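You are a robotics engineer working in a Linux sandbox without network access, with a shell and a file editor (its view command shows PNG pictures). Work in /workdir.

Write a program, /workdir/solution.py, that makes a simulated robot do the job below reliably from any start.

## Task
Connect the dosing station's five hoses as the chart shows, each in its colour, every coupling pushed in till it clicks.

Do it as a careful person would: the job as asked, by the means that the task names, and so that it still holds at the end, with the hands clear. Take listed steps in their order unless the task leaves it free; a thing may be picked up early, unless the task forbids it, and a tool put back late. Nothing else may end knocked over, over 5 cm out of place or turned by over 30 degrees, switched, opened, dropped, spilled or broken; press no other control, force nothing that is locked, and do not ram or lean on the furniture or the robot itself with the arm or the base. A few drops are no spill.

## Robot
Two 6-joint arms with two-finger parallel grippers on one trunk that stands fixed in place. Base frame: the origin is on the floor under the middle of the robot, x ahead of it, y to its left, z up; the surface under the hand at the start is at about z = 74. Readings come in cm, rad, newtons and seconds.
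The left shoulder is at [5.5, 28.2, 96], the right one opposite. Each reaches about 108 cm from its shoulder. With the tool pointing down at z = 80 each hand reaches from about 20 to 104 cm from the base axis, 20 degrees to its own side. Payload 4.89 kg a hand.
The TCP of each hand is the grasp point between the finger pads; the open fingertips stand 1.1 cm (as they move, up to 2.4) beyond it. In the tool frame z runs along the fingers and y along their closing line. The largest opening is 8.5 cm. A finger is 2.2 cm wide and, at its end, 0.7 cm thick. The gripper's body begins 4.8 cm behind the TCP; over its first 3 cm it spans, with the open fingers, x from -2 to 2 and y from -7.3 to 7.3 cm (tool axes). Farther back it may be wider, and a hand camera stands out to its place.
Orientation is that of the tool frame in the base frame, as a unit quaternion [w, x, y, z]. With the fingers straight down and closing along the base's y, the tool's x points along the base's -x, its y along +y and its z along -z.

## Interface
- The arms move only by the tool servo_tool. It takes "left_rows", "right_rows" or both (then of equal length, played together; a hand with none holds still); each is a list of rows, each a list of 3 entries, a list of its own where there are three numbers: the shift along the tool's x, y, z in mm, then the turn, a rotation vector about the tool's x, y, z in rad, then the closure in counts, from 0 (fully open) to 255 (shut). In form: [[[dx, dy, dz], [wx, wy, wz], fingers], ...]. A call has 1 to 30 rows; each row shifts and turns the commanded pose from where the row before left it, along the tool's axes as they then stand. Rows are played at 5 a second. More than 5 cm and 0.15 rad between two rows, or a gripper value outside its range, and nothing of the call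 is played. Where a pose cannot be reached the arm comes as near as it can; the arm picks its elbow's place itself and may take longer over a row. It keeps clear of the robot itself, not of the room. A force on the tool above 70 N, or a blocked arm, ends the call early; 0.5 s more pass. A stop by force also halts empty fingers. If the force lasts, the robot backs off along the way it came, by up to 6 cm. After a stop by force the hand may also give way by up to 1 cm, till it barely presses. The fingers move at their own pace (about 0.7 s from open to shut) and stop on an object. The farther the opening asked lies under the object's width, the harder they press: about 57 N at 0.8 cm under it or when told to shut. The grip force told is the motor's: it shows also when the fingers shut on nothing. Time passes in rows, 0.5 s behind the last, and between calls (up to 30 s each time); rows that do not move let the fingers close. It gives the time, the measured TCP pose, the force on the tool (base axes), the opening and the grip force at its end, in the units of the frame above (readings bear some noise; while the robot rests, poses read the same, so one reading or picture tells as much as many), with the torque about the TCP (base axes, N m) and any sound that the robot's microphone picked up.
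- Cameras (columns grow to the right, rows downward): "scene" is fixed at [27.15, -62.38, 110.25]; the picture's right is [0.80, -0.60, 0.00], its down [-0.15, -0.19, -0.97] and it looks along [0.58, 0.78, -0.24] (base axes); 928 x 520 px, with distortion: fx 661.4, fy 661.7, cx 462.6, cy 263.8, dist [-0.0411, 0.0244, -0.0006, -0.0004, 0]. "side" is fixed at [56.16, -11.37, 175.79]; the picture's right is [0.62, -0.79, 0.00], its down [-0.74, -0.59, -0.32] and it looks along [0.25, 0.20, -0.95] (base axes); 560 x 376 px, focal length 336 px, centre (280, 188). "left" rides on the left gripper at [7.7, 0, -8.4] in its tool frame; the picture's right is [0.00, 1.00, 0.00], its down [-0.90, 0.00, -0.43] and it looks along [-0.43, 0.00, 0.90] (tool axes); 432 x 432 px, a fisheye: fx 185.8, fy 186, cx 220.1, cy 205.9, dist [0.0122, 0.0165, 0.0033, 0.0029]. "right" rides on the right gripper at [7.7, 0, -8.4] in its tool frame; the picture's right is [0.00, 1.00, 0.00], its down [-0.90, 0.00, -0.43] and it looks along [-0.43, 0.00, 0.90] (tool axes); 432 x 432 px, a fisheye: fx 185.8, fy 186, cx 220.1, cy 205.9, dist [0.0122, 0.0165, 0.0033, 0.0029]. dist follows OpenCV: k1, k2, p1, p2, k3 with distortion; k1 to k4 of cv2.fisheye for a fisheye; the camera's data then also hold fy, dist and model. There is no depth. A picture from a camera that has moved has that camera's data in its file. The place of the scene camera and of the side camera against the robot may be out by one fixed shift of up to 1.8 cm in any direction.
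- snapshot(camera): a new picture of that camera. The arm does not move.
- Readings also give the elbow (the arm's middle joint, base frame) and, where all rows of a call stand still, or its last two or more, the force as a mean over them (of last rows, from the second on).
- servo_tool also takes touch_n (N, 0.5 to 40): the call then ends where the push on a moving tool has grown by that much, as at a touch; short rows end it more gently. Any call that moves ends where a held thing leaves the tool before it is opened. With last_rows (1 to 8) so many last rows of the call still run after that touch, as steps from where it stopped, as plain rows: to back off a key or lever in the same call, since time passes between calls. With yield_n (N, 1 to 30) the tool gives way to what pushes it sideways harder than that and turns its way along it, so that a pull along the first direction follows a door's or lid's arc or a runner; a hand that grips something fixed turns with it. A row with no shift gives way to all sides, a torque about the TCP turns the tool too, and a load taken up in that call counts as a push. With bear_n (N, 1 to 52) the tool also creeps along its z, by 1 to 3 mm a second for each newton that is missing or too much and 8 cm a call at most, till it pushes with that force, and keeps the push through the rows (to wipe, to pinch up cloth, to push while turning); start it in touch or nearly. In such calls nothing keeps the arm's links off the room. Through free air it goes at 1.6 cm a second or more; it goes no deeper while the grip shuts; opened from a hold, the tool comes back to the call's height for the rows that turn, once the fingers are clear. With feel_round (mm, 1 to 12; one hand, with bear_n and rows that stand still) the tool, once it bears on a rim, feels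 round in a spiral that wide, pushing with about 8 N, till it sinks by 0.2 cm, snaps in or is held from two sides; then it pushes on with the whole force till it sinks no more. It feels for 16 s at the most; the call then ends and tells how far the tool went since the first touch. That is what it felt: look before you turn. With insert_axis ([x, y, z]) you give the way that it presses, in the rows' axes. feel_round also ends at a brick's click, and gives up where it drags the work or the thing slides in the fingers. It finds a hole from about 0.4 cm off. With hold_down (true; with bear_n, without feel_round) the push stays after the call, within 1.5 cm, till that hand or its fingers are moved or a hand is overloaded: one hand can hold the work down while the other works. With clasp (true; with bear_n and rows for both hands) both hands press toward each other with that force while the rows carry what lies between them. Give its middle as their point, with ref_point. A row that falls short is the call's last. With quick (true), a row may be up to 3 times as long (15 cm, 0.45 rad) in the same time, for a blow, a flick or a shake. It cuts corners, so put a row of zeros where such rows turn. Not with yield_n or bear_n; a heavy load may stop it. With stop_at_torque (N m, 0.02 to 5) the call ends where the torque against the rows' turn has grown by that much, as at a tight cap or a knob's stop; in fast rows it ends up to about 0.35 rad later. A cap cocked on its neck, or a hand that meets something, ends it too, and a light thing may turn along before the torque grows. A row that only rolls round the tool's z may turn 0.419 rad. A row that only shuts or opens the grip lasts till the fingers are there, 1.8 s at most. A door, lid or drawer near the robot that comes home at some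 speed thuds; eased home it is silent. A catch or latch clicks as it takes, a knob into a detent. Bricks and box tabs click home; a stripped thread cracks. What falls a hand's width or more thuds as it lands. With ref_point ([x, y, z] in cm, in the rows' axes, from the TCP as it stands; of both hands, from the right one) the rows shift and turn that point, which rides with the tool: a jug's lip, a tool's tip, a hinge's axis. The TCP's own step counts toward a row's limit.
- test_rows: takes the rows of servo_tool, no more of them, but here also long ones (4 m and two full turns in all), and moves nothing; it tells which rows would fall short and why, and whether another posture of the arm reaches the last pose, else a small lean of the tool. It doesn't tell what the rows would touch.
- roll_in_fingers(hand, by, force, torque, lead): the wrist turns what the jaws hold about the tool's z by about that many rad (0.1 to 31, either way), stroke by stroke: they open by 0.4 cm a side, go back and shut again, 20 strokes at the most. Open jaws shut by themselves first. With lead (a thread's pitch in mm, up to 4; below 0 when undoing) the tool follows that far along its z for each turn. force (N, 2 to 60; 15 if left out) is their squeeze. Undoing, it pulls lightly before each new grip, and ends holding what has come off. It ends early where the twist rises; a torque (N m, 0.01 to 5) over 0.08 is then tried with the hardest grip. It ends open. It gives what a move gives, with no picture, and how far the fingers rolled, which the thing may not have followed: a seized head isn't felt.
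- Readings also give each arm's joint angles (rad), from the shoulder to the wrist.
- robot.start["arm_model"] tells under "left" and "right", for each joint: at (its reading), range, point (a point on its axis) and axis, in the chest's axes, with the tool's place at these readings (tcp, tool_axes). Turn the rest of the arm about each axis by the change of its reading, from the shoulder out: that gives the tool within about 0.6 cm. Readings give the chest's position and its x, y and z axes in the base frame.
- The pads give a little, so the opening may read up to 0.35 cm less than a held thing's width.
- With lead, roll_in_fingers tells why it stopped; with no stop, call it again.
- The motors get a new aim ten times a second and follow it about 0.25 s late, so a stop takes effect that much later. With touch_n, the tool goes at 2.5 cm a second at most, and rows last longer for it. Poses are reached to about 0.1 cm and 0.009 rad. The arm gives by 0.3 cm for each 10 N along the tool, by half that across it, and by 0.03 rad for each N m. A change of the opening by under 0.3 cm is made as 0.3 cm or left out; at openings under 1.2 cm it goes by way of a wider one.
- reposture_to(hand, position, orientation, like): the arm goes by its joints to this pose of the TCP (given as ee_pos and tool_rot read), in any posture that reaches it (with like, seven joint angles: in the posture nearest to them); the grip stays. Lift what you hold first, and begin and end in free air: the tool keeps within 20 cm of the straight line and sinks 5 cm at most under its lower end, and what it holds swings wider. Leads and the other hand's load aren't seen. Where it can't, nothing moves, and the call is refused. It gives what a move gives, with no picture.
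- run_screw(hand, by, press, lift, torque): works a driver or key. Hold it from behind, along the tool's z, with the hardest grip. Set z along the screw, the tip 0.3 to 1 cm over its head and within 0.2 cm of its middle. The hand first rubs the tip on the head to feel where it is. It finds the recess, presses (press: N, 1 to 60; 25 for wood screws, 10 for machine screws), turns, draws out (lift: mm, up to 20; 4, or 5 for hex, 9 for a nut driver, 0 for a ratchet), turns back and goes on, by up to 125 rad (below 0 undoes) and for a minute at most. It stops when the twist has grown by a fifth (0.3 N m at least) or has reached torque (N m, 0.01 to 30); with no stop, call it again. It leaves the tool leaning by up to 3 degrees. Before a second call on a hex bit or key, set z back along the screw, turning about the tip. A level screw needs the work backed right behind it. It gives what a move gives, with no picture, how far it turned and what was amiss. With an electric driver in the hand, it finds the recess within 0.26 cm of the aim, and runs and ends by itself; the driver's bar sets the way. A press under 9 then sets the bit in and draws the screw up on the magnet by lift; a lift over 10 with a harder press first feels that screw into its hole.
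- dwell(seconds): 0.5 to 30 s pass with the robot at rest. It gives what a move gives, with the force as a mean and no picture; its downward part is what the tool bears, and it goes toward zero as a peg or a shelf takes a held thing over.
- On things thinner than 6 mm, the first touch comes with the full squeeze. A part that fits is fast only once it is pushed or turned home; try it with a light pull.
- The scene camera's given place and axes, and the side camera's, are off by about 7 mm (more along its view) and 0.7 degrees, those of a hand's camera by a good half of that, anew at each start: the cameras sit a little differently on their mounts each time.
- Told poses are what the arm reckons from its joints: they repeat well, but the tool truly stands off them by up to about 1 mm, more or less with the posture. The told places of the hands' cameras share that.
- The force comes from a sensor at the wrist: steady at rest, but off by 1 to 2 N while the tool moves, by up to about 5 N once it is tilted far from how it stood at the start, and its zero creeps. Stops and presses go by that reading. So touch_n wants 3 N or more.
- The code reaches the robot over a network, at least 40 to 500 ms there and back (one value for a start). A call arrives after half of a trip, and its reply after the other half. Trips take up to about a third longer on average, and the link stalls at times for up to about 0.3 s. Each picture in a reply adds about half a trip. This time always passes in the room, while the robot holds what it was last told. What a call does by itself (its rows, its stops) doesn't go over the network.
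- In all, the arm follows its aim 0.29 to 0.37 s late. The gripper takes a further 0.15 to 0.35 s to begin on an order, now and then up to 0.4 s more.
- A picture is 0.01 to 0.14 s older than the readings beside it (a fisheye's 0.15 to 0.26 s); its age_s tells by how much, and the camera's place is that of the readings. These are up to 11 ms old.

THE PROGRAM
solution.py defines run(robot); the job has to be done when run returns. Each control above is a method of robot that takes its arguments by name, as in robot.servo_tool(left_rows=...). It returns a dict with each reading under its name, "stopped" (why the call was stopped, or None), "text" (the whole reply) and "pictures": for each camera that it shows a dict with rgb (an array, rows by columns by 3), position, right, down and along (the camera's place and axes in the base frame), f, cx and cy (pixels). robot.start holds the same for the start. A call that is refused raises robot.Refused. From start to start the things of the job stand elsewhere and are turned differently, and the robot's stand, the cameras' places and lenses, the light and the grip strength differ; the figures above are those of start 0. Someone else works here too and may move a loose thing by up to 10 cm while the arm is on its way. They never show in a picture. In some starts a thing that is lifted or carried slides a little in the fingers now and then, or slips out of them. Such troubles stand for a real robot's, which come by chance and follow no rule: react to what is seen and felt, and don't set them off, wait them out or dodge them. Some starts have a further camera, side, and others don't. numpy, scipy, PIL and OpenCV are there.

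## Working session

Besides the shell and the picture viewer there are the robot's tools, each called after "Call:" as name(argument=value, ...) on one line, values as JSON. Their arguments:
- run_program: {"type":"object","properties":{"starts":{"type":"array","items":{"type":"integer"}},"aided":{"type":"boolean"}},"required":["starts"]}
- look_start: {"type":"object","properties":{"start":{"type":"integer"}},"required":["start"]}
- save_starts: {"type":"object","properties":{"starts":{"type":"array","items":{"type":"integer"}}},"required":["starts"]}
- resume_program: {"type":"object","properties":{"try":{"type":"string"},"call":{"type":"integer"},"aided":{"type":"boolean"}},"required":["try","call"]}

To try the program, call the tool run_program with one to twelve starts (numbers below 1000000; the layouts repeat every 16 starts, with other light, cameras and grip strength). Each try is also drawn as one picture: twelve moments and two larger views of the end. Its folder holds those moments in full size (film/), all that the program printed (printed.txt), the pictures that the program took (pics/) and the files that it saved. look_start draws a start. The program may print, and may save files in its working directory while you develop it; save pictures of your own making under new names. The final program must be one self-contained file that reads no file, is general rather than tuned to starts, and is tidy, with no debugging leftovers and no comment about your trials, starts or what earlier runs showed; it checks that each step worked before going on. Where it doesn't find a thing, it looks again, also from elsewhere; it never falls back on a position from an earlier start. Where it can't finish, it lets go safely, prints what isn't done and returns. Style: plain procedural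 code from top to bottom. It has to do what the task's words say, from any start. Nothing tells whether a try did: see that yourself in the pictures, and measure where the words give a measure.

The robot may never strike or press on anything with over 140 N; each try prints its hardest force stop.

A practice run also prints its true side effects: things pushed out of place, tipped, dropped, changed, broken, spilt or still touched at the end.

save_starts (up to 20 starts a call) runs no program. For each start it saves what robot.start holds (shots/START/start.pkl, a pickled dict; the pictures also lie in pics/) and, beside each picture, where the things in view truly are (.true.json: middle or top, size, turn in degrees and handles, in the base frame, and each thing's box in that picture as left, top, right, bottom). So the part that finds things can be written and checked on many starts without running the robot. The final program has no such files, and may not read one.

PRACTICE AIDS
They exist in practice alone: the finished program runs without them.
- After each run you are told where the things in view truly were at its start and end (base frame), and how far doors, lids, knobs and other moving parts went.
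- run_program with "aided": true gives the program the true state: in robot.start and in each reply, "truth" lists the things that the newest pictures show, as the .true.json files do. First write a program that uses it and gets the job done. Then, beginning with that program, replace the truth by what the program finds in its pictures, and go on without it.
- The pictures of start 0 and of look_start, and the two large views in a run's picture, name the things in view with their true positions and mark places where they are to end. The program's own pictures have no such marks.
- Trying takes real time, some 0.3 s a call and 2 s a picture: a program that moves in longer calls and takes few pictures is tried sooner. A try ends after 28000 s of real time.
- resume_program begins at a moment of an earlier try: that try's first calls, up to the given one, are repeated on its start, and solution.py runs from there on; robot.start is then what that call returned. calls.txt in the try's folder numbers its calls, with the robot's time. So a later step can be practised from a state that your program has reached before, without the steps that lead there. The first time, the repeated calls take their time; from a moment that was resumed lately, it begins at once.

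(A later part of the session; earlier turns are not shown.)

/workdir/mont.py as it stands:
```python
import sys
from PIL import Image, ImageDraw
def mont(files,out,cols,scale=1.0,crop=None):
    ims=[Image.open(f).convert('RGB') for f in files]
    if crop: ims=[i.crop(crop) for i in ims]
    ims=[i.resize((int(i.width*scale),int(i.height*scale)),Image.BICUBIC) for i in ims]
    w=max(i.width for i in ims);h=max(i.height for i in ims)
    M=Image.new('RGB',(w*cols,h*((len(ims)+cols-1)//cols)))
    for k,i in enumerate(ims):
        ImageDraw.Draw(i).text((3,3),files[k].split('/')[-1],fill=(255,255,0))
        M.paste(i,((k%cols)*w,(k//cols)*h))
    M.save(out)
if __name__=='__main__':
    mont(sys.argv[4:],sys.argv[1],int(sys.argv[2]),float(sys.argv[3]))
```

View /workdir/v/a.png

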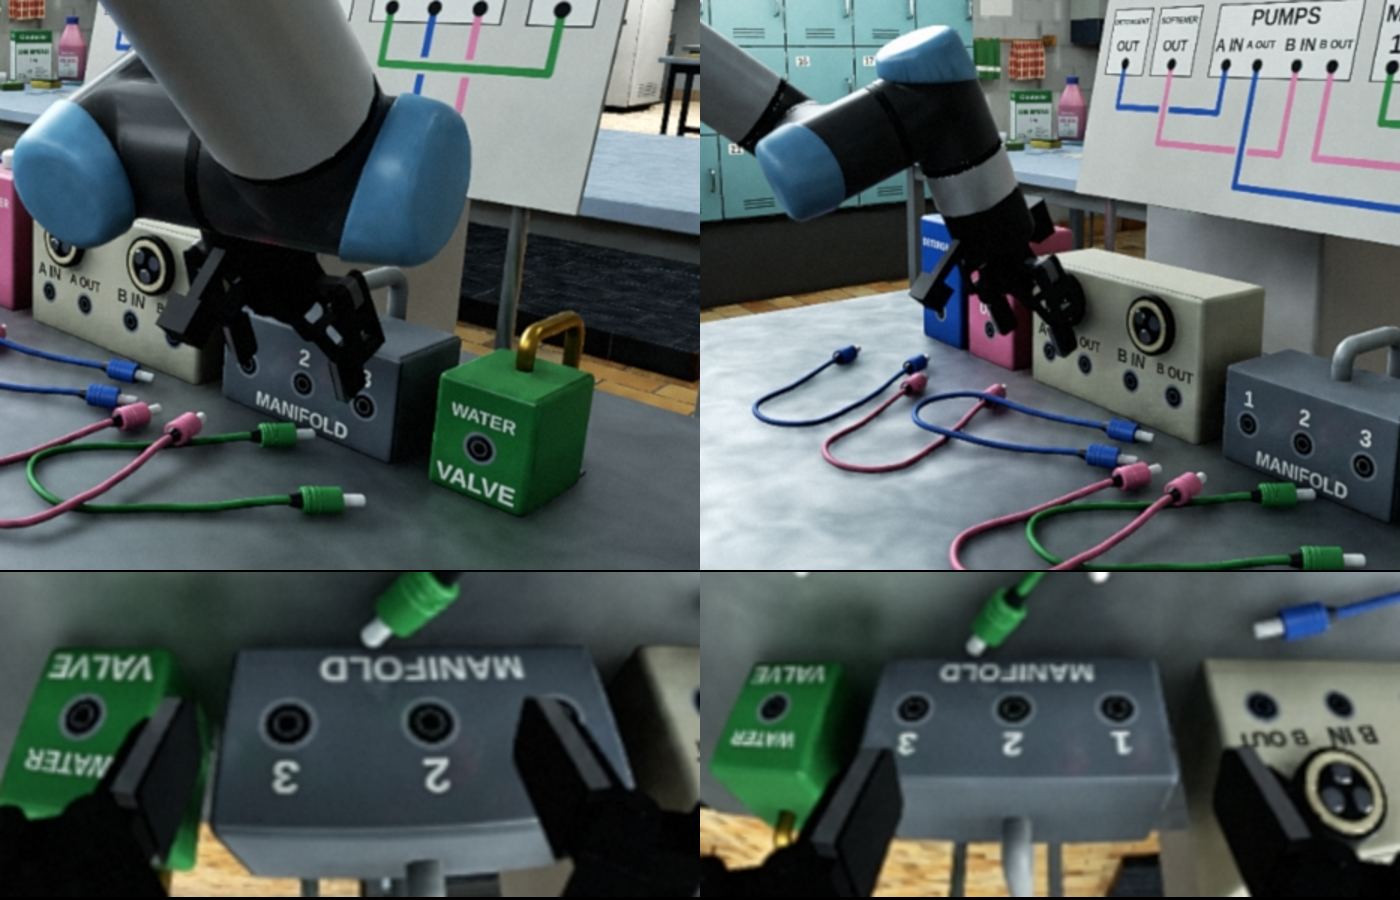

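```bash
cd /workdir; cat > geo.py <<'EOF'
import numpy as np, cv2, json, pickle
from PIL import Image
def load(path):
    c=json.load(open(path.replace('.png','.json')))
    c={k:(np.array(v) if isinstance(v,list) else v) for k,v in c.items()}
    c['rgb']=np.array(Image.open(path).convert('RGB'))
    return c
def axes(c): return np.array([c['right'],c['down'],c['along']],float)
def project(c,P):
    P=np.asarray(P,float)
    q=(P-c['position'])@axes(c).T
    fy=c.get('fy',c['f'])
    if c.get('model')=='fisheye':
        r=np.hypot(q[...,0],q[...,1])+1e-12
        th=np.arctan2(r,q[...,2]); k=c['dist']; t2=th*th
        d=th*(1+t2*(k[0]+t2*(k[1]+t2*(k[2]+t2*k[3]))))/r
        x=q[...,0]*d;y=q[...,1]*d
    else:
        x=q[...,0]/q[...,2];y=q[...,1]/q[...,2]
        if 'dist' in c:
            k1,k2,p1,p2,k3=c['dist'];r2=x*x+y*y;g=1+r2*(k1+r2*(k2+r2*k3))
            x,y=x*g+2*p1*x*y+p2*(r2+2*x*x),y*g+p1*(r2+2*y*y)+2*p2*x*y
    return np.stack([c['cx']+c['f']*x,c['cy']+fy*y],-1)
def ray(c,uv):
    uv=np.asarray(uv,float)
    fy=c.get('fy',c['f'])
    x=(uv[...,0]-c['cx'])/c['f'];y=(uv[...,1]-c['cy'])/fy
    if c.get('model')=='fisheye':
        d=np.hypot(x,y)+1e-12;th=d.copy();k=c['dist']
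        for _ in range(20):
            t2=th*th;th=d/(1+t2*(k[0]+t2*(k[1]+t2*(k[2]+t2*k[3]))))
        q=np.stack([x/d*np.sin(th),y/d*np.sin(th),np.cos(th)],-1)
    else:
        if 'dist' in c:
            K=np.eye(3);sh=x.shape
            p=cv2.undistortPoints(np.stack([x,y],-1).reshape(-1,1,2),K,np.array(c['dist'],float)).reshape(sh+(2,));x,y=p[...,0],p[...,1]
        q=np.stack([x,y,np.ones_like(x)],-1);q/=np.linalg.norm(q,axis=-1,keepdims=True)
    return q@axes(c)
def warp(c,origin,du,dv,w,h,interp=cv2.INTER_CUBIC):
    u,v=np.meshgrid(np.arange(w),np.arange(h))
    P=np.array(origin)+u[...,None]*np.array(du)+v[...,None]*np.array(dv)
    uv=project(c,P).astype(np.float32)
    return cv2.remap(c['rgb'],uv[...,0],uv[...,1],interp)
def tri(obs):
    A=np.zeros((3,3));b=np.zeros(3)
    for c,uv in obs:
        d=ray(c,uv);M=np.eye(3)-np.outer(d,d);A+=M;b+=M@c['position']
    return np.linalg.solve(A,b)
EOF
cat > t1.py <<'EOF'
from geo import *
p='runs/002_start0/pics/'
c4,c7,c2,c12,c15=[load(p+f'{n:03d}_left.png') for n in (4,7,2,12,15)]
f=lambda x,y,k:np.array([(x-648*(k%3))/1.5-.17,(y-648*(k//3))/1.5-.17])
print('A IN',tri([(c4,f(916,328,1)),(c7,f(1690,368,2)),(c15,f(1710,803,5))]))
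print('A OUT',tri([(c4,f(860,327,1)),(c7,f(1606,369,2)),(c15,f(1661,800,5))]))
print('B IN',tri([(c4,f(804,325,1)),(c12,f(834,1032,4)),(c15,f(1602,799,5))]))
print('B OUT',tri([(c4,f(766,325,1)),(c7,f(1447,360,2)),(c15,f(1553,802,5))]))
print('soft',tri([(c4,f(1032,329,1)),(c7,f(1819,359,2)),(c2,f(366,343,0))]))
print('det',tri([(c4,f(1130,327,1)),(c7,f(1897,352,2)),(c2,f(438,342,0))]))
r1,r3=[load(p+f'{n:03d}_right.png') for n in (21,23)]
g=lambda x,y:np.array([80+x/2.5-.3,180+(y-572)/2.5-.3]);h=lambda x,y:np.array([80+(x-700)/2.5-.3,160+(y-572)/2.5-.3])
print('2',tri([(r3,g(431,721)),(r1,h(1014,707))]))
print('3',tri([(r3,g(288,723)),(r1,h(913,707))]))
print('w',tri([(r3,g(82,716)),(r1,h(774,707))]))
print('chart',[tri([(c15,f(a,b,5)),(load(p+'000_scene.png'),np.array(u))]) for (a,b),u in [((1473,1027),(835,106)),((1549,1032),(721,105)),((1663,1034),(610,104))]])
EOF
python3 t1.py
```

```text
A IN [89.70121367 14.4266022  78.1647358 ]
A OUT [89.72929623  8.87960152 78.15600144]
B IN [89.63251777  2.37107479 78.10645747]
B OUT [89.66912752 -3.12032752 78.14360816]
soft [89.60519566 24.77170852 78.18234054]
det [89.53590925 34.66979581 78.30103269]
2 [ 88.96690143 -16.89740852  77.73009093]
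3 [ 88.78385544 -22.36721089  77.88511329]
w [ 89.04675079 -31.45938594  77.78365584]
chart [array([112.19053641, -24.42449284, 108.43693574]), array([112.6572977 ,  -8.75604793, 108.42735598]), array([113.32942634,  11.88752877, 108.54183424])]
```

```bash
cd /workdir; cat > t1.py <<'EOF'
from geo import *
rows=[]
for s in range(16):
    c=load(f'shots/{s}/pics/000_side.png')
    im=warp(c,[105,60,76],[0,-.25,0],[-.25,0,0],480,240)
    for x in range(50,105,10): cv2.line(im,(0,(105-x)*4),(8,(105-x)*4),(255,255,0))
    cv2.line(im,(240,230),(240,240),(255,255,0))
    cv2.putText(im,str(s),(10,20),0,.6,(255,255,0),2)
    rows.append(im)
Image.fromarray(np.vstack([np.hstack(rows[i*4:i*4+4]) for i in range(4)])).save('v/a.png')
EOF
python3 t1.py
```

```text
(no output)
```

View /workdir/v/a.png

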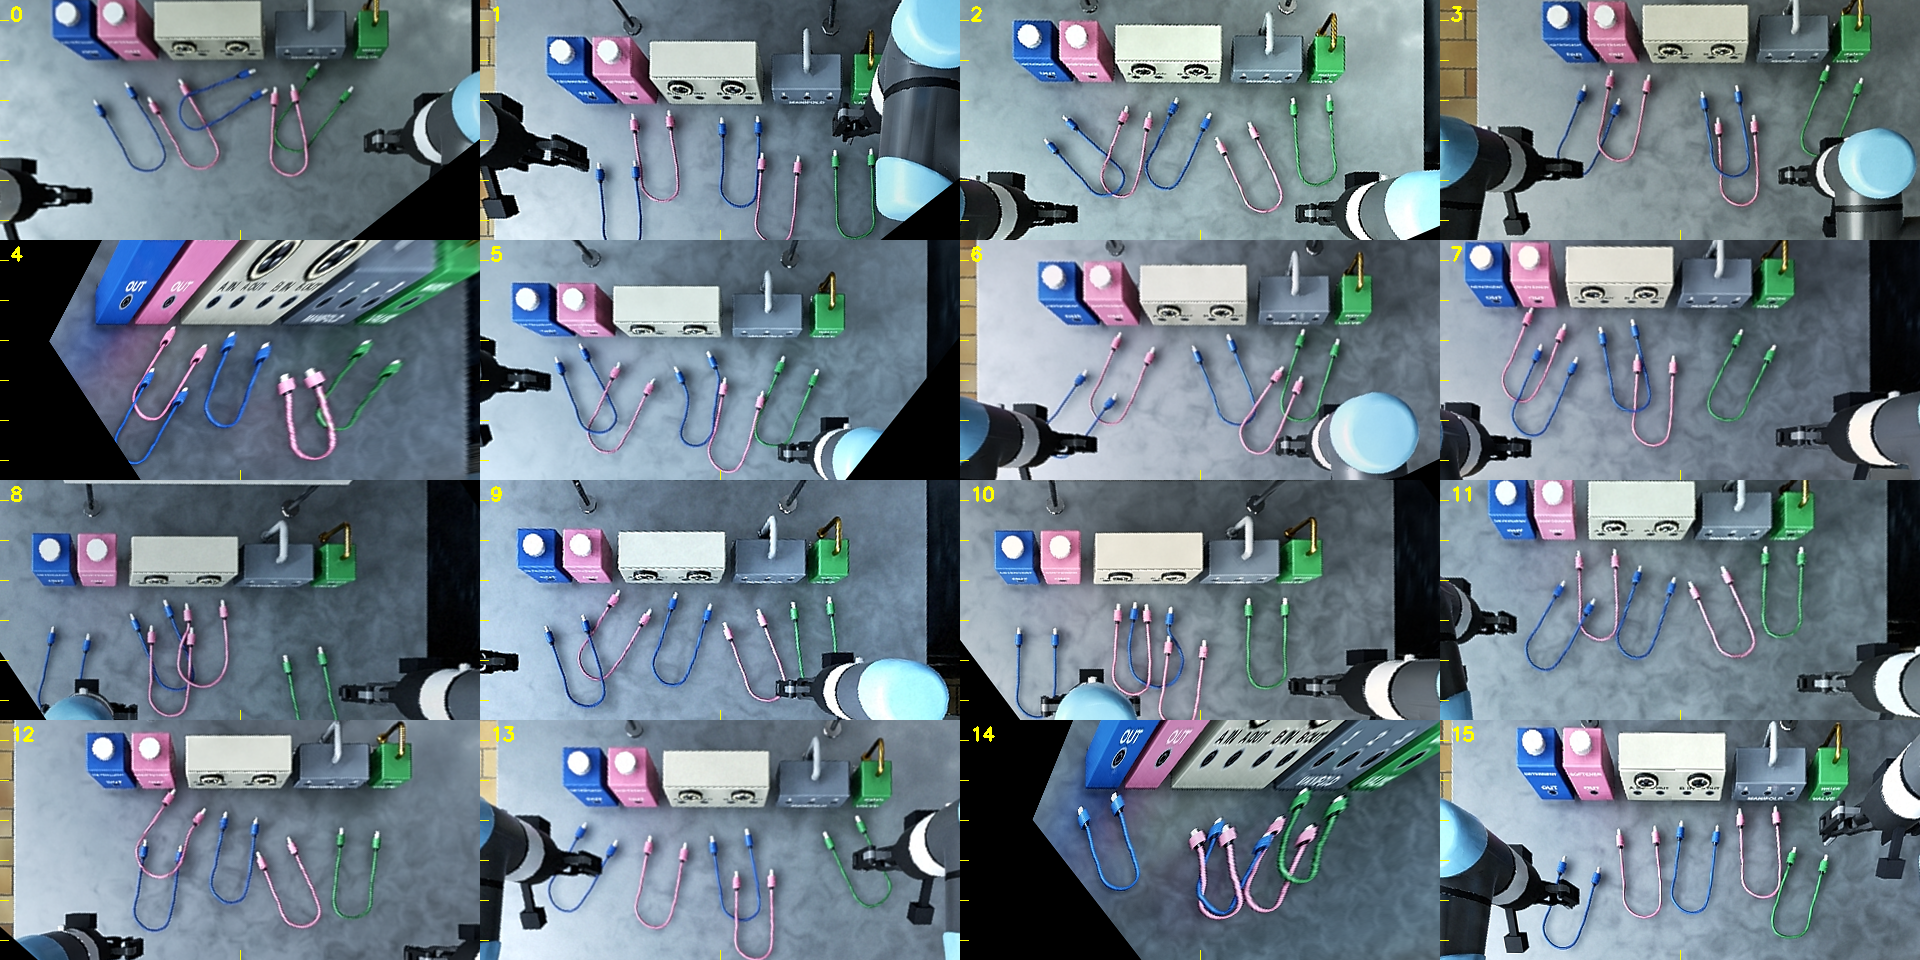

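```bash
cd /workdir; cat > t1.py <<'EOF'
from geo import *
p='runs/002_start0/pics/'
rows=[]
for n,cen,yaw in [('012_left',[78.1,22,74.9],30),('004_left',[78.1,22,74.9],30),('002_left',[78.1,22,74.9],30),('026_right',[80.2,-8.4,74.9],-5),('024_scene',[80.6,-26.5,74.9],-38),('000_scene',[80.6,-26.5,74.9],-38)]:
    c=load(p+n+'.png');a=np.radians(yaw);u=np.array([np.cos(a),np.sin(a),0]);v=np.array([np.sin(a),-np.cos(a),0])
    if 'scene' in n: v=np.cross(np.array(cen)-c['position'],u);v/=np.linalg.norm(v)
    im=warp(c,np.array(cen)-5*u-2.5*v,u*.02,v*.02,500,250)
    for k in range(11): cv2.line(im,(k*50,0),(k*50,15),(255,255,0))
    for k in range(5): cv2.line(im,(0,25+k*50),(15,25+k*50),(255,255,0))
    cv2.circle(im,(250,125),2,(255,255,0))
    rows.append(im)
c=load(p+'023_right.png');rows.append(warp(c,[88.9,-14.5,80.3],[0,-.02,0],[0,0,-.02],500,250))
c=load(p+'007_left.png');rows.append(warp(c,[89.7,16.5,80.6],[0,-.02,0],[0,0,-.02],500,250))
c=load(p+'000_scene.png');rows.append(warp(c,[89.3,-26.5,80.6],[0,-.02,0],[0,0,-.02],500,250))
Image.fromarray(np.vstack([np.hstack(rows[i*3:i*3+3]) for i in range(3)])).save('v/a.png')
EOF
python3 t1.py
```

```text
(no output)
```

View /workdir/v/a.png

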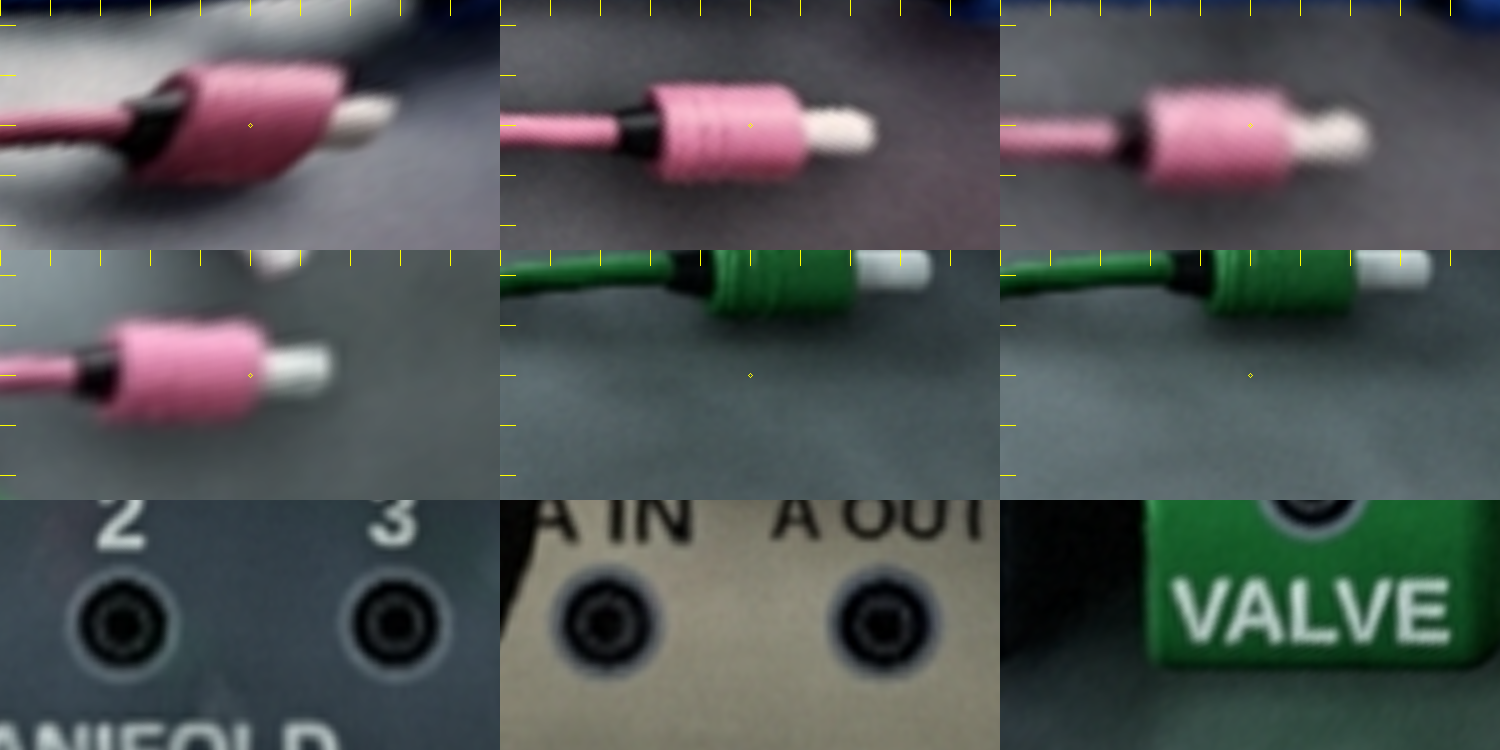

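```bash
cd /workdir; cat > solution.py <<'EOF'
import numpy as np, pickle, time
from scipy.spatial.transform import Rotation as Rot

def quat_to_mat(q):
    return Rot.from_quat([q[1], q[2], q[3], q[0]]).as_matrix()

def tool_axes(yaw, tilt):
    down = np.diag([-1.0, 1.0, -1.0])
    return Rot.from_euler('z', yaw).as_matrix() @ Rot.from_euler('y', -tilt).as_matrix() @ down

def rows_to(p0, R0, p1, R1, grip, step=4.0, turn=0.13):
    w = Rot.from_matrix(R0.T @ R1).as_rotvec()
    n = int(max(1, np.ceil(np.linalg.norm(p1 - p0) / step), np.ceil(np.linalg.norm(w) / turn)))
    rows = []
    for i in range(n):
        R = R0 @ Rot.from_rotvec(w * i / n).as_matrix()
        rows.append([(R.T @ (p1 - p0) * 10 / n).tolist(), (w / n).tolist(), grip])
    return rows

def run(robot):
    st = robot.start
    def show(tag, hand):
        extra = [l for l in st['text'].split('\n') if not l.startswith(('left', 'right', 'chest', 't:'))]
        print(tag, st['t'], st[hand + '_ee_pos'], st[hand + '_tool_rot'], st[hand + '_ft_force'], st[hand + '_width'], st[hand + '_grasp_force'], st['stopped'], extra)
    def go(hand, p, R, grip=0, step=4.0, **kw):
        nonlocal st
        rows = rows_to(np.array(st[hand + '_ee_pos']), quat_to_mat(st[hand + '_tool_rot']), np.array(p, float), R, grip, step)
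        st = robot.servo_tool(**{hand + '_rows': rows}, **kw)
        show('go %s' % np.round(p, 2), hand)
    def snap(cam):
        r = robot.snapshot(camera=cam)
        return r
    def couplings():
        r = snap('side')
        tr = r['truth']
        tr = tr['things'] if isinstance(tr, dict) else tr
        out = [t for t in tr if 'coupling' in t['name']]
        print([(t['name'][0], t['centre'], t['yaw'] + 90, t['tilt']) for t in out])
        return out
    d = np.radians
    T = d(25)
    def plug(hand, c, py, mode):
        yaw = d(c['yaw'] + 90); u = np.array([np.cos(yaw), np.sin(yaw), 0])
        tip = np.array(c['centre']) + 2.1 * u
        back, up = 3.95, 1.9
        g = tip - back * u + [0, 0, up]
        R = tool_axes(yaw, T)
        go(hand, g + [0, 0, 6], R, 140); snap(hand)
        go(hand, g, R, 140, step=1.5); snap(hand)
        go(hand, g, R, 255); snap(hand)
        go(hand, g + [0, 0, 6], R, 255, step=2); snap(hand)
        R = tool_axes(0, T)
        port = np.array([89.3, py, 78.0])
        a = port + [-back, 0, up]
        go(hand, a + [-3, 0, 3], R, 255, step=2)
        go(hand, a + [-1, 0, 0], R, 255, step=2); snap(hand)
        nonlocal st
        if mode == 0:
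            go(hand, a + [2.5, 0, 0], R, 255, step=0.2, touch_n=5); snap(hand)
            for k in range(3):
                p = np.array(st[hand + '_ee_pos'])
                go(hand, p + [1.5, 0, 0], R, 255, step=0.2, touch_n=12)
                if 'click' in st['text']: break
        else:
            go(hand, a + [-0.3, 0, 0], R, 255, step=0.5)
            st = robot.servo_tool(**{hand + '_rows': [[[0, 0, 0], [0, 0, 0], 255]] * 3}, bear_n=35, feel_round=5, insert_axis=(R.T @ [1, 0, 0]).tolist())
            show('feel', hand)
        snap(hand); snap('scene')
        p = np.array(st[hand + '_ee_pos'])
        go(hand, p, R, 160)
        p = np.array(st[hand + '_ee_pos'])
        go(hand, p + [-2, 0, 6], R, 160, step=2); snap(hand)
        go(hand, [65, 30 if hand == 'left' else -30, 100], R, 0)
    def nearest(cs, name, p):
        return min([c for c in cs if c['name'].startswith(name)], key=lambda c: np.linalg.norm(np.array(c['centre'][:2]) - p))
    plug('left', nearest(couplings(), 'blue', [77, 35]), 34.6, 0)
    plug('left', nearest(couplings(), 'blue', [82, 28]), 14.4, 1)
    plug('left', nearest(couplings(), 'blue', [86, -2]), 8.9, 0)
    plug('right', nearest(couplings(), 'blue', [81, -5]), -16.9, 1)
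    couplings()
EOF
```

```text
(no output)
```

Call:
run_program(starts=[0], aided=true)

```text
start 0: the program ran to its end; ended at 109 s after 87 calls; force stops 2, the hardest at 81 N; side effects: none; picture: runs/003_start0/film.png
truly, at the start (base frame, cm): blue hose middle [68.9, 25.6, 74.4]; blue coupling middle [77.4, 35.5, 74.9], turned -61.0 degrees; blue coupling middle [81.8, 27.7, 74.9], turned -61.0 degrees; pink hose middle [69.6, 12.1, 74.4]; pink coupling middle [78.1, 22.0, 74.9], turned -60.0 degrees; pink coupling middle [82.5, 14.2, 74.9], turned -61.0 degrees; blue hose middle [77.9, 7.9, 75.0]; blue coupling middle [85.9, -1.6, 74.9], turned -160.0 degrees; blue coupling middle [80.8, -4.7, 74.9], turned -149.0 degrees; pink hose middle [68.3, -11.8, 74.7]; pink coupling middle [80.2, -8.4, 74.9], turned -95.0 degrees; pink coupling middle [80.7, -13.3, 75.6], turned -78.0 degrees; green hose middle [73.6, -15.1, 74.4]; green coupling middle [86.4, -18.2, 74.9], turned -125.0 degrees; green coupling middle [80.6, -26.5, 74.9], turned -128.0 degrees
truly, at the end (base frame, cm): blue hose middle [75.1, 19.3, 75.5]; blue coupling middle [84.0, 30.7, 74.9], turned -61.0 degrees; blue coupling middle [89.0, 14.5, 78.0], turned -90.0 degrees; pink hose middle [69.6, 12.0, 74.4]; pink coupling middle [78.1, 22.0, 74.9], turned -60.0 degrees; pink coupling middle [82.4, 14.3, 74.9], turned -60.0 degrees; blue hose middle [75.6, -11.4, 75.6]; blue coupling middle [86.9, -3.2, 74.9], turned -76.0 degrees; blue coupling middle [88.4, -17.0, 78.0], turned -90.0 degrees; pink hose middle [68.3, -11.8, 74.7]; pink coupling middle [80.2, -8.4, 74.9], turned -94.0 degrees; pink coupling middle [80.7, -13.3, 75.6], turned -78.0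 degrees; green hose middle [73.6, -15.1, 74.4]; green coupling middle [86.4, -18.2, 74.9], turned -125.0 degrees; green coupling middle [80.6, -26.5, 74.9], turned -128.0 degrees
]
[('b', [84.0, 30.7, 74.9], 28.0, 90), ('b', [89.0, 14.5, 78.0], 0.0, 90), ('p', [78.1, 22.0, 74.9], 30.0, 90), ('p', [82.5, 14.2, 74.9], 29.0, 90), ('b', [85.9, -1.6, 74.9], -70.0, 88), ('b', [80.8, -4.7, 74.9], -59.0, 90), ('p', [80.2, -8.4, 74.9], -5.0, 90), ('p', [80.7, -13.3, 75.6], 12.0, 90), ('g', [86.4, -18.2, 74.9], -35.0, 90), ('g', [80.6, -26.5, 74.9], -38.0, 90)]
go [79.85 -3.11 82.8 ] 74.5 [79.87, -3.13, 82.82] [0.188, 0.48, 0.85, -0.108] [-0.2, -0.8, 0.6] 3.84 0.1 None ['stops so far: 2, the hardest at 81 N']
go [79.85 -3.11 76.8 ] 76.3 [79.89, -3.11, 76.83] [0.189, 0.481, 0.85, -0.103] [-0.6, -1.0, 0.9] 3.84 0.1 None ['stops so far: 2, the hardest at 81 N']
go [79.85 -3.11 76.8 ] 78.0 [79.89, -3.1, 76.81] [0.188, 0.48, 0.85, -0.108] [-0.5, -0.8, 0.9] 1.79 56.5 None ['stops so far: 2, the hardest at 81 N']
go [79.85 -3.11 82.8 ] 79.4 [79.81, -3.11, 82.75] [0.189, 0.484, 0.848, -0.108] [-0.5, -0.6, 0.0] 1.79 56.5 None ['stops so far: 2, the hardest at 81 N']
go [ 82.35 -16.9   82.9 ] 81.9 [82.36, -16.87, 83.01] [0.218, 0.0, 0.976, -0.001] [-0.4, 0.5, -0.2] 1.79 56.9 None ['stops so far: 2, the hardest at 81 N']
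go [ 84.35 -16.9   79.9 ] 83.0 [84.38, -16.87, 79.81] [0.215, -0.003, 0.977, 0.002] [-0.6, 0.1, 0.5] 1.79 57.0 None ['stops so far: 2, the hardest at 81 N']
go [ 85.05 -16.9   79.9 ] 84.3 [85.03, -16.94, 79.91] [0.215, 0.001, 0.977, 0.001] [-0.6, 0.1, 0.2] 1.79 57.0 None ['stops so far: 2, the hardest at 81 N']
feel 103.0 [86.66, -17.02, 79.96] [0.21, -0.014, 0.978, -0.013] [-10.5, -5.0, 2.8] 1.79 56.4 None ['the right tool went since the first touch: [0.63, -0.05, 0.04]', 'stops so far: 2, the hardest at 81 N']
go [ 86.66 -17.02  79.96] 105.3 [86.95, -16.84, 79.84] [0.219, -0.001, 0.976, 0.005] [-0.7, 0.4, 0.3] 3.25 0.0 None ['stops so far: 2, the hardest at 81 N']
go [ 84.95 -16.84  85.84] 106.8 [84.96, -16.87, 85.82] [0.216, -0.001, 0.976, 0.001] [-0.4, 0.4, -0.2] 3.25 0.1 None ['stops so far: 2, the hardest at 81 N']
go [ 65 -30 100] 109.0 [64.95, -29.89, 100.04] [0.218, 0.001, 0.976, -0.001] [-0.2, 0.2, 0.3] 8.51 0.1 None ['stops so far: 2, the hardest at 81 N']
[('b', [84.0, 30.7, 74.9], 29.0, 90), ('b', [89.0, 14.5, 78.0], 0.0, 90), ('p', [78.1, 22.0, 74.9], 30.0, 90), ('p', [82.4, 14.3, 74.9], 30.0, 90), ('b', [86.9, -3.2, 74.9], 14.0, 90), ('b', [88.4, -17.0, 78.0], 0.0, 90), ('p', [80.2, -8.4, 74.9], -4.0, 90), ('p', [80.7, -13.3, 75.6], 12.0, 90), ('g', [86.4, -18.2, 74.9], -35.0, 90), ('g', [80.6, -26.5, 74.9], -38.0, 90)]
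```

```bash
cd /workdir; cut -c1-260 runs/003_start0/printed.txt | head -42; ls runs/003_start0/pics/*.png | xargs -n1 basename | tr '\n' ' '
```

```text
[('b', [77.4, 35.5, 74.9], 29.0, 90), ('b', [81.8, 27.7, 74.9], 29.0, 90), ('p', [78.1, 22.0, 74.9], 30.0, 90), ('p', [82.5, 14.2, 74.9], 29.0, 90), ('b', [85.9, -1.6, 74.9], -70.0, 89), ('b', [80.8, -4.7, 74.9], -59.0, 90), ('p', [80.2, -8.4, 74.9], -5.0, 90)
go [75.78 34.6  82.8 ] 2.6 [75.78, 34.68, 82.78] [0.208, -0.246, 0.945, 0.055] [0.2, 0.2, 1.3] 3.81 0.1 None []
go [75.78 34.6  76.8 ] 4.3 [75.76, 34.57, 76.83] [0.211, -0.243, 0.945, 0.053] [1.1, -0.3, 1.0] 3.81 0.0 None []
go [75.78 34.6  76.8 ] 6.0 [75.75, 34.57, 76.82] [0.211, -0.243, 0.945, 0.054] [1.3, -0.1, 1.2] 1.79 56.5 None []
go [75.78 34.6  82.8 ] 7.4 [75.85, 34.64, 82.8] [0.208, -0.246, 0.945, 0.055] [0.4, 0.4, -0.1] 1.79 56.9 None []
go [82.35 34.6  82.9 ] 9.1 [82.42, 34.56, 82.92] [0.218, -0.001, 0.976, -0.001] [1.1, 0.7, 0.1] 1.79 56.2 None []
go [84.35 34.6  79.9 ] 10.3 [84.27, 34.61, 79.91] [0.215, 0.0, 0.977, 0.002] [1.4, 1.5, 1.3] 1.79 56.9 None []
go [87.85 34.6  79.9 ] 12.7 [85.5, 34.56, 79.93] [0.215, 0.0, 0.977, 0.002] [0.3, 1.1, 0.9] 1.79 56.9 stopped in row 9 (left hand): the force on the tool changed by as much as was asked; the commanded pose now lies on the row's line, as far along as the tool g
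go [87.   34.56 79.93] 14.2 [85.52, 34.55, 79.95] [0.212, 0.0, 0.977, 0.001] [1.0, 1.2, 0.0] 1.79 56.5 stopped in row 4 (left hand): the force on the tool changed by as much as was asked; the commanded pose now lies on the row's line, as far along as the tool 
go [87.02 34.55 79.95] 15.5 [85.5, 34.55, 79.94] [0.216, 0.0, 0.976, -0.001] [-0.5, 0.6, 0.2] 1.79 57.0 stopped in row 4 (left hand): the force on the tool changed by as much as was asked; the commanded pose now lies on the row's line, as far along as the tool
go [87.   34.55 79.94] 16.9 [85.5, 34.54, 79.97] [0.216, 0.0, 0.976, -0.001] [-0.1, 0.7, 0.4] 1.79 56.8 stopped in row 4 (left hand): the force on the tool changed by as much as was asked; the commanded pose now lies on the row's line, as far along as the tool
go [85.5  34.54 79.97] 18.7 [85.56, 34.62, 79.85] [0.216, 0.0, 0.976, -0.001] [0.6, 1.4, 0.8] 3.19 0.0 None []
go [83.56 34.62 85.85] 20.2 [83.48, 34.66, 85.87] [0.22, 0.001, 0.976, 0.002] [1.6, 1.5, 0.2] 3.19 0.1 None []
go [ 65  30 100] 22.4 [64.98, 29.98, 100.03] [0.218, 0.0, 0.976, 0.002] [1.8, 0.8, 0.8] 8.51 0.1 None []
[('b', [87.0, 34.1, 74.9], -8.0, 90), ('b', [85.2, 26.0, 74.9], -4.0, 90), ('p', [78.1, 22.0, 74.9], 30.0, 90), ('p', [82.5, 14.2, 74.9], 29.0, 90), ('b', [85.9, -1.6, 74.9], -70.0, 89), ('b', [80.8, -4.7, 74.9], -59.0, 90), ('p', [80.2, -8.4, 74.9], -5.0, 90)
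go [83.35 26.13 82.8 ] 24.6 [83.29, 25.96, 82.73] [0.214, 0.034, 0.976, -0.011] [1.1, 0.6, 1.7] 3.84 0.1 None []
go [83.35 26.13 76.8 ] 26.3 [83.42, 26.18, 76.79] [0.217, 0.034, 0.976, -0.007] [1.4, 1.3, 0.9] 3.84 0.0 None []
go [83.35 26.13 76.8 ] 28.0 [83.34, 26.11, 76.78] [0.216, 0.034, 0.976, -0.007] [1.1, 1.7, 0.7] 1.79 56.3 None []
go [83.35 26.13 82.8 ] 29.6 [83.33, 26.13, 82.79] [0.216, 0.034, 0.976, -0.007] [1.3, 1.3, -0.1] 1.79 56.8 None []
go [82.35 14.4  82.9 ] 31.6 [82.3, 14.44, 82.97] [0.216, 0.002, 0.976, 0.0] [0.9, 0.2, 1.2] 1.79 57.3 None []
go [84.35 14.4  79.9 ] 32.8 [84.42, 14.35, 79.98] [0.218, -0.001, 0.976, -0.001] [1.3, 1.6, 0.2] 1.79 57.0 None []
go [85.05 14.4  79.9 ] 34.0 [84.99, 14.45, 79.85] [0.215, -0.001, 0.977, 0.001] [0.8, 1.1, 0.8] 1.79 56.7 None []
feel 39.6 [87.56, 14.44, 80.12] [0.132, -0.002, 0.991, 0.005] [-5.2, 2.2, 3.4] 1.79 56.4 stopped in row 3 (left hand): it sank and bears again, or is held from two sides; the commanded pose is now the measured one ['the left tool went since the first touch: [1
go [87.56 14.44 80.12] 41.4 [87.54, 14.46, 80.01] [0.216, -0.002, 0.976, 0.0] [-1.2, 1.7, 0.1] 3.19 0.2 None []
go [85.54 14.46 86.01] 43.0 [85.54, 14.46, 85.98] [0.217, 0.002, 0.976, -0.001] [1.2, 1.4, 0.5] 3.25 0.1 None []
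go [ 65  30 100] 45.4 [65.03, 29.89, 100.02] [0.22, 0.002, 0.976, 0.001] [1.5, 1.4, 1.7] 8.51 0.1 None []
[('b', [84.0, 30.7, 74.9], 28.0, 90), ('b', [89.0, 14.5, 78.0], 0.0, 90), ('p', [78.1, 22.0, 74.9], 30.0, 90), ('p', [82.5, 14.2, 74.9], 29.0, 90), ('b', [85.9, -1.6, 74.9], -70.0, 88), ('b', [80.8, -4.7, 74.9], -59.0, 90), ('p', [80.2, -8.4, 74.9], -5.0, 90),
go [85.27  0.14 82.8 ] 48.2 [84.72, 0.66, 83.19] [0.192, 0.543, 0.809, -0.118] [-17.3, 14.1, 8.3] 3.81 0.1 None []
go [85.27  0.14 76.8 ] 49.8 [84.99, 0.78, 82.25] [0.217, 0.543, 0.806, -0.095] [-4.8, 9.7, -0.9] 3.84 0.8 stopped in row 4 (left hand): the force on the tool passed its limit at 81 N (the readings are from after the stop); the commanded pose is now the measure
go [85.27  0.14 76.8 ] 50.9 [85.06, 0.54, 81.47] [0.219, 0.546, 0.803, -0.092] [-0.2, 3.2, 2.5] 0.2 0.1 stopped in row 2 (left hand): the force on the tool passed its limit at 70 N (the readings are from after the stop); the commanded pose is now the measured 
go [85.27  0.14 82.8 ] 52.6 [85.45, 0.39, 83.4] [0.182, 0.557, 0.801, -0.124] [1.1, 2.5, 1.2] 0.0 44.1 None ['stops so far: 2, the hardest at 81 N']
go [82.35  8.9  82.9 ] 55.4 [82.35, 8.93, 82.97] [0.216, 0.002, 0.976, -0.003] [1.1, 0.8, 1.4] 0.0 44.5 None ['stops so far: 2, the hardest at 81 N']
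go [84.35  8.9  79.9 ] 56.6 [84.39, 8.87, 79.91] [0.215, 0.0, 0.977, 0.005] [1.1, 1.6, 1.3] 0.0 44.2 None ['stops so far: 2, the hardest at 81 N']
go [87.85  8.9  79.9 ] 61.3 [87.55, 8.91, 79.87] [0.216, -0.001, 0.976, -0.001] [1.0, 1.0, 1.5] 0.0 44.4 stopped in row 18 (left hand): the force on the tool changed by as much as was asked; the commanded pose now lies on the row's line, as far along as the to
go [89.05  8.91 79.87] 62.8 [87.55, 8.91, 79.87] [0.215, -0.002, 0.977, 0.0] [-0.1, 1.7, 1.2] 0.0 44.1 stopped in row 4 (left hand): the force on the tool changed by as much as was asked; the commanded pose now lies on the row's line, as far along as the tool 
go [89.05  8.91 79.87] 64.1 [87.54, 8.9, 79.87] [0.216, -0.001, 0.976, 0.0] [0.3, 1.4, 0.8] 0.0 44.5 stopped in row 4 (left hand): the force on the tool changed by as much as was asked; the commanded pose now lies on the row's line, as far along as the tool go
go [89.04  8.9  79.87] 65.4 [87.54, 8.91, 79.89] [0.218, -0.001, 0.976, -0.002] [-0.5, 1.4, 0.7] 0.0 44.8 stopped in row 4 (left hand): the force on the tool changed by as much as was asked; the commanded pose now lies on the row's line, as far along as the to
go [87.54  8.91 79.89] 67.2 [87.52, 8.89, 79.81] [0.217, -0.001, 0.976, -0.002] [1.5, 1.5, 1.1] 3.19 0.1 None ['stops so far: 2, the hardest at 81 N']
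go [85.52  8.89 85.81] 68.8 [85.55, 8.84, 85.84] [0.216, 0.0, 0.976, 0.003] [0.5, 1.6, 0.6] 3.19 0.1 None ['stops so far: 2, the hardest at 81 N']
go [ 65  30 100] 71.4 [65.03, 30.1, 99.96] [0.219, 0.0, 0.976, -0.001] [1.5, 0.3, 0.7] 8.51 0.0 None ['stops so far: 2, the hardest at 81 N']
[('b', [84.0, 30.7, 74.9], 28.0, 90), ('b', [89.0, 14.5, 78.0], 0.0, 90), ('p', [78.1, 22.0, 74.9], 30.0, 90), ('p', [82.5, 14.2, 74.9], 29.0, 90), ('b', [85.9, -1.6, 74.9], -70.0, 88), ('b', [80.8, -4.7, 74.9], -59.0, 90), ('p', [80.2, -8.4, 74.9], -5.0, 90),
go [79.85 -3.11 82.8 ] 74.5 [79.87, -3.13, 82.82] [0.188, 0.48, 0.85, -0.108] [-0.2, -0.8, 0.6] 3.84 0.1 None ['stops so far: 2, the hardest at 81 N']
000_left.png 000_right.png 000_scene.png 000_side.png 001_side.png 003_left.png 005_left.png 008_left.png 010_left.png 013_left.png 016_left.png 020_left.png 021_scene.png 024_left.png 027_side.png 029_left.png 031_left.png 034_left.png 036_left.png 039_left.png 044_left.png 045_scene.png 048_left.png 051_side.png 053_left.png 055_left.png 058_left.png 060_left.png 064_left.png 066_left.png 071_left.png 072_scene.png 075_left.png 078_side.png 080_right.png 082_right.png 085_right.png 087_right.png 091_right.png 095_right.png 096_scene.png 099_right.png 102_side.png 
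```

```bash
cd /workdir; grep -E "^feel|87.85 34.6" runs/003_start0/printed.txt | cut -c100-900; python3 -c "
from mont import mont
p='runs/003_start0/pics/'
mont([p+n+'.png' for n in ['005_left','008_left','010_left','013_left','016_left','039_left','044_left','048_left','091_right','095_right','099_right','055_left']],'v/a.png',4,2.5,(140,170,300,310))"
```

```text
.9 stopped in row 9 (left hand): the force on the tool changed by as much as was asked; the commanded pose now lies on the row's line, as far along as the tool got ["stopped in row 9 (left hand): the force on the tool changed by as much as was asked; the commanded pose now lies on the row's line, as far along as the tool got"]
 row 3 (left hand): it sank and bears again, or is held from two sides; the commanded pose is now the measured one ['the left tool went since the first touch: [1.76, 0.02, 0.23]', 'heard: snap', 'stopped in row 3 (left hand): it sank and bears again, or is held from two sides; the commanded pose is now the measured one']
'the right tool went since the first touch: [0.63, -0.05, 0.04]', 'stops so far: 2, the hardest at 81 N']
```

View /workdir/v/a.png

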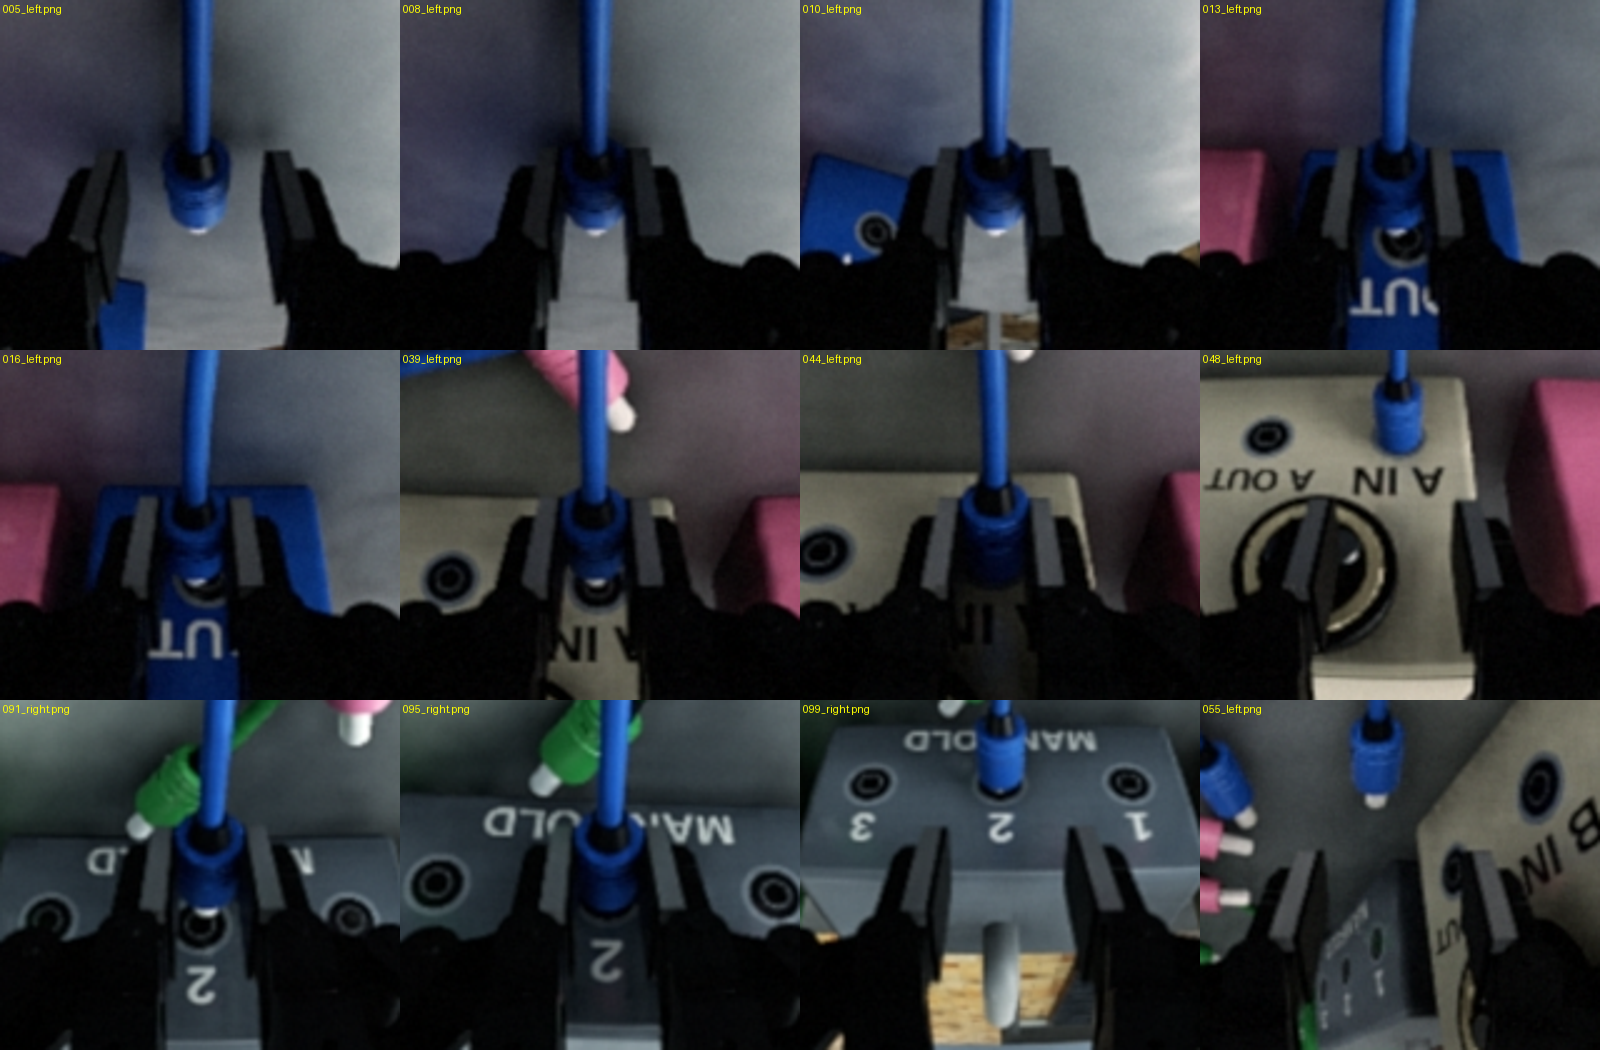

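```bash
cd /workdir; python3 - <<'EOF'
s=open('solution.py').read()
head=s[:s.index('    def plug(')]
head=head.replace("print(tag, st['t'], st[hand + '_ee_pos'], st[hand + '_tool_rot'], st[hand + '_ft_force'], st[hand + '_width'], st[hand + '_grasp_force'], st['stopped'], extra)",
"print(tag, st[hand + '_ee_pos'], st[hand + '_tool_rot'], st[hand + '_ft_force'], st[hand + '_moment'], st[hand + '_width'], [e[:60] for e in extra])")
open('exp_head.py','w').write(head)
body='''
    hand='left'
    def rel(dp, grip=255, n=1, still=0, **kw):
        nonlocal st
        R = quat_to_mat(st[hand + '_tool_rot'])
        rows = [[(R.T @ np.array(dp) * 10 / n).tolist(), [0, 0, 0], grip]] * n + [[[0,0,0],[0,0,0],grip]]*still
        st = robot.servo_tool(**{hand + '_rows': rows}, **kw)
        show('rel %s' % dp, hand)
    yaw = d(29); u = np.array([np.cos(yaw), np.sin(yaw), 0])
    tip = np.array([81.8,27.7,74.9]) + 2.1 * u
    back, up = 3.95, 1.9
    g = tip - back * u + [0, 0, up]
    R = tool_axes(yaw, T)
    go(hand, g + [0, 0, 6], R, 140)
    go(hand, g, R, 140, step=1.5)
    go(hand, g, R, 255)
    go(hand, g + [0, 0, 6], R, 255, step=2)
    R = tool_axes(0, T)
    a = np.array([89.7, 14.5, 78.0]) + [-back, 0, up]
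    go(hand, a + [-3, 0, 3], R, 255, step=2)
    go(hand, a + [-1, 0, 0], R, 255, step=2)
    for dp in [[0,0,0],[0,.02,0],[0,.02,0],[0,.05,0],[0,.05,0],[0,.1,0],[0,-.1,0],[0,.1,0],[0,-.24,0],[0,0,.05],[0,0,.05],[0,0,-.1],[.5,0,0],[-.5,0,0],[.5,0,0],[-.5,0,0],[-3,0,0],[3,0,0],[-3,0,0],[3,0,0]]:
        rel(dp)
    for dy,dz in [(-.3,0),(-.2,0),(-.1,0),(0,0),(.1,0),(.2,0),(.3,0),(0,-.3),(0,-.2),(0,-.1),(0,.1),(0,.2),(0,.3)]:
        for k in range(2):
            st = robot.servo_tool(**{hand + '_rows': rows_to(np.array(st[hand + '_ee_pos']), quat_to_mat(st[hand + '_tool_rot']), a+[-.6,dy,dz], R, 255)})
        print('from', dy,dz, st[hand + '_ee_pos'])
        rel([1.5,0,0], n=10, touch_n=4)
    for k in range(2): go(hand, a + [-.6, 0, 0], R, 255)
    rel([1.5,0,0], n=10, touch_n=4)
    for k in range(8): rel([.15,0,0], still=2)
    couplings()
    for k in range(5): rel([-.15,0,0], still=2)
    couplings()
'''
open('solution.py','w').write(head+body)
EOF
```

```text
(no output)
```

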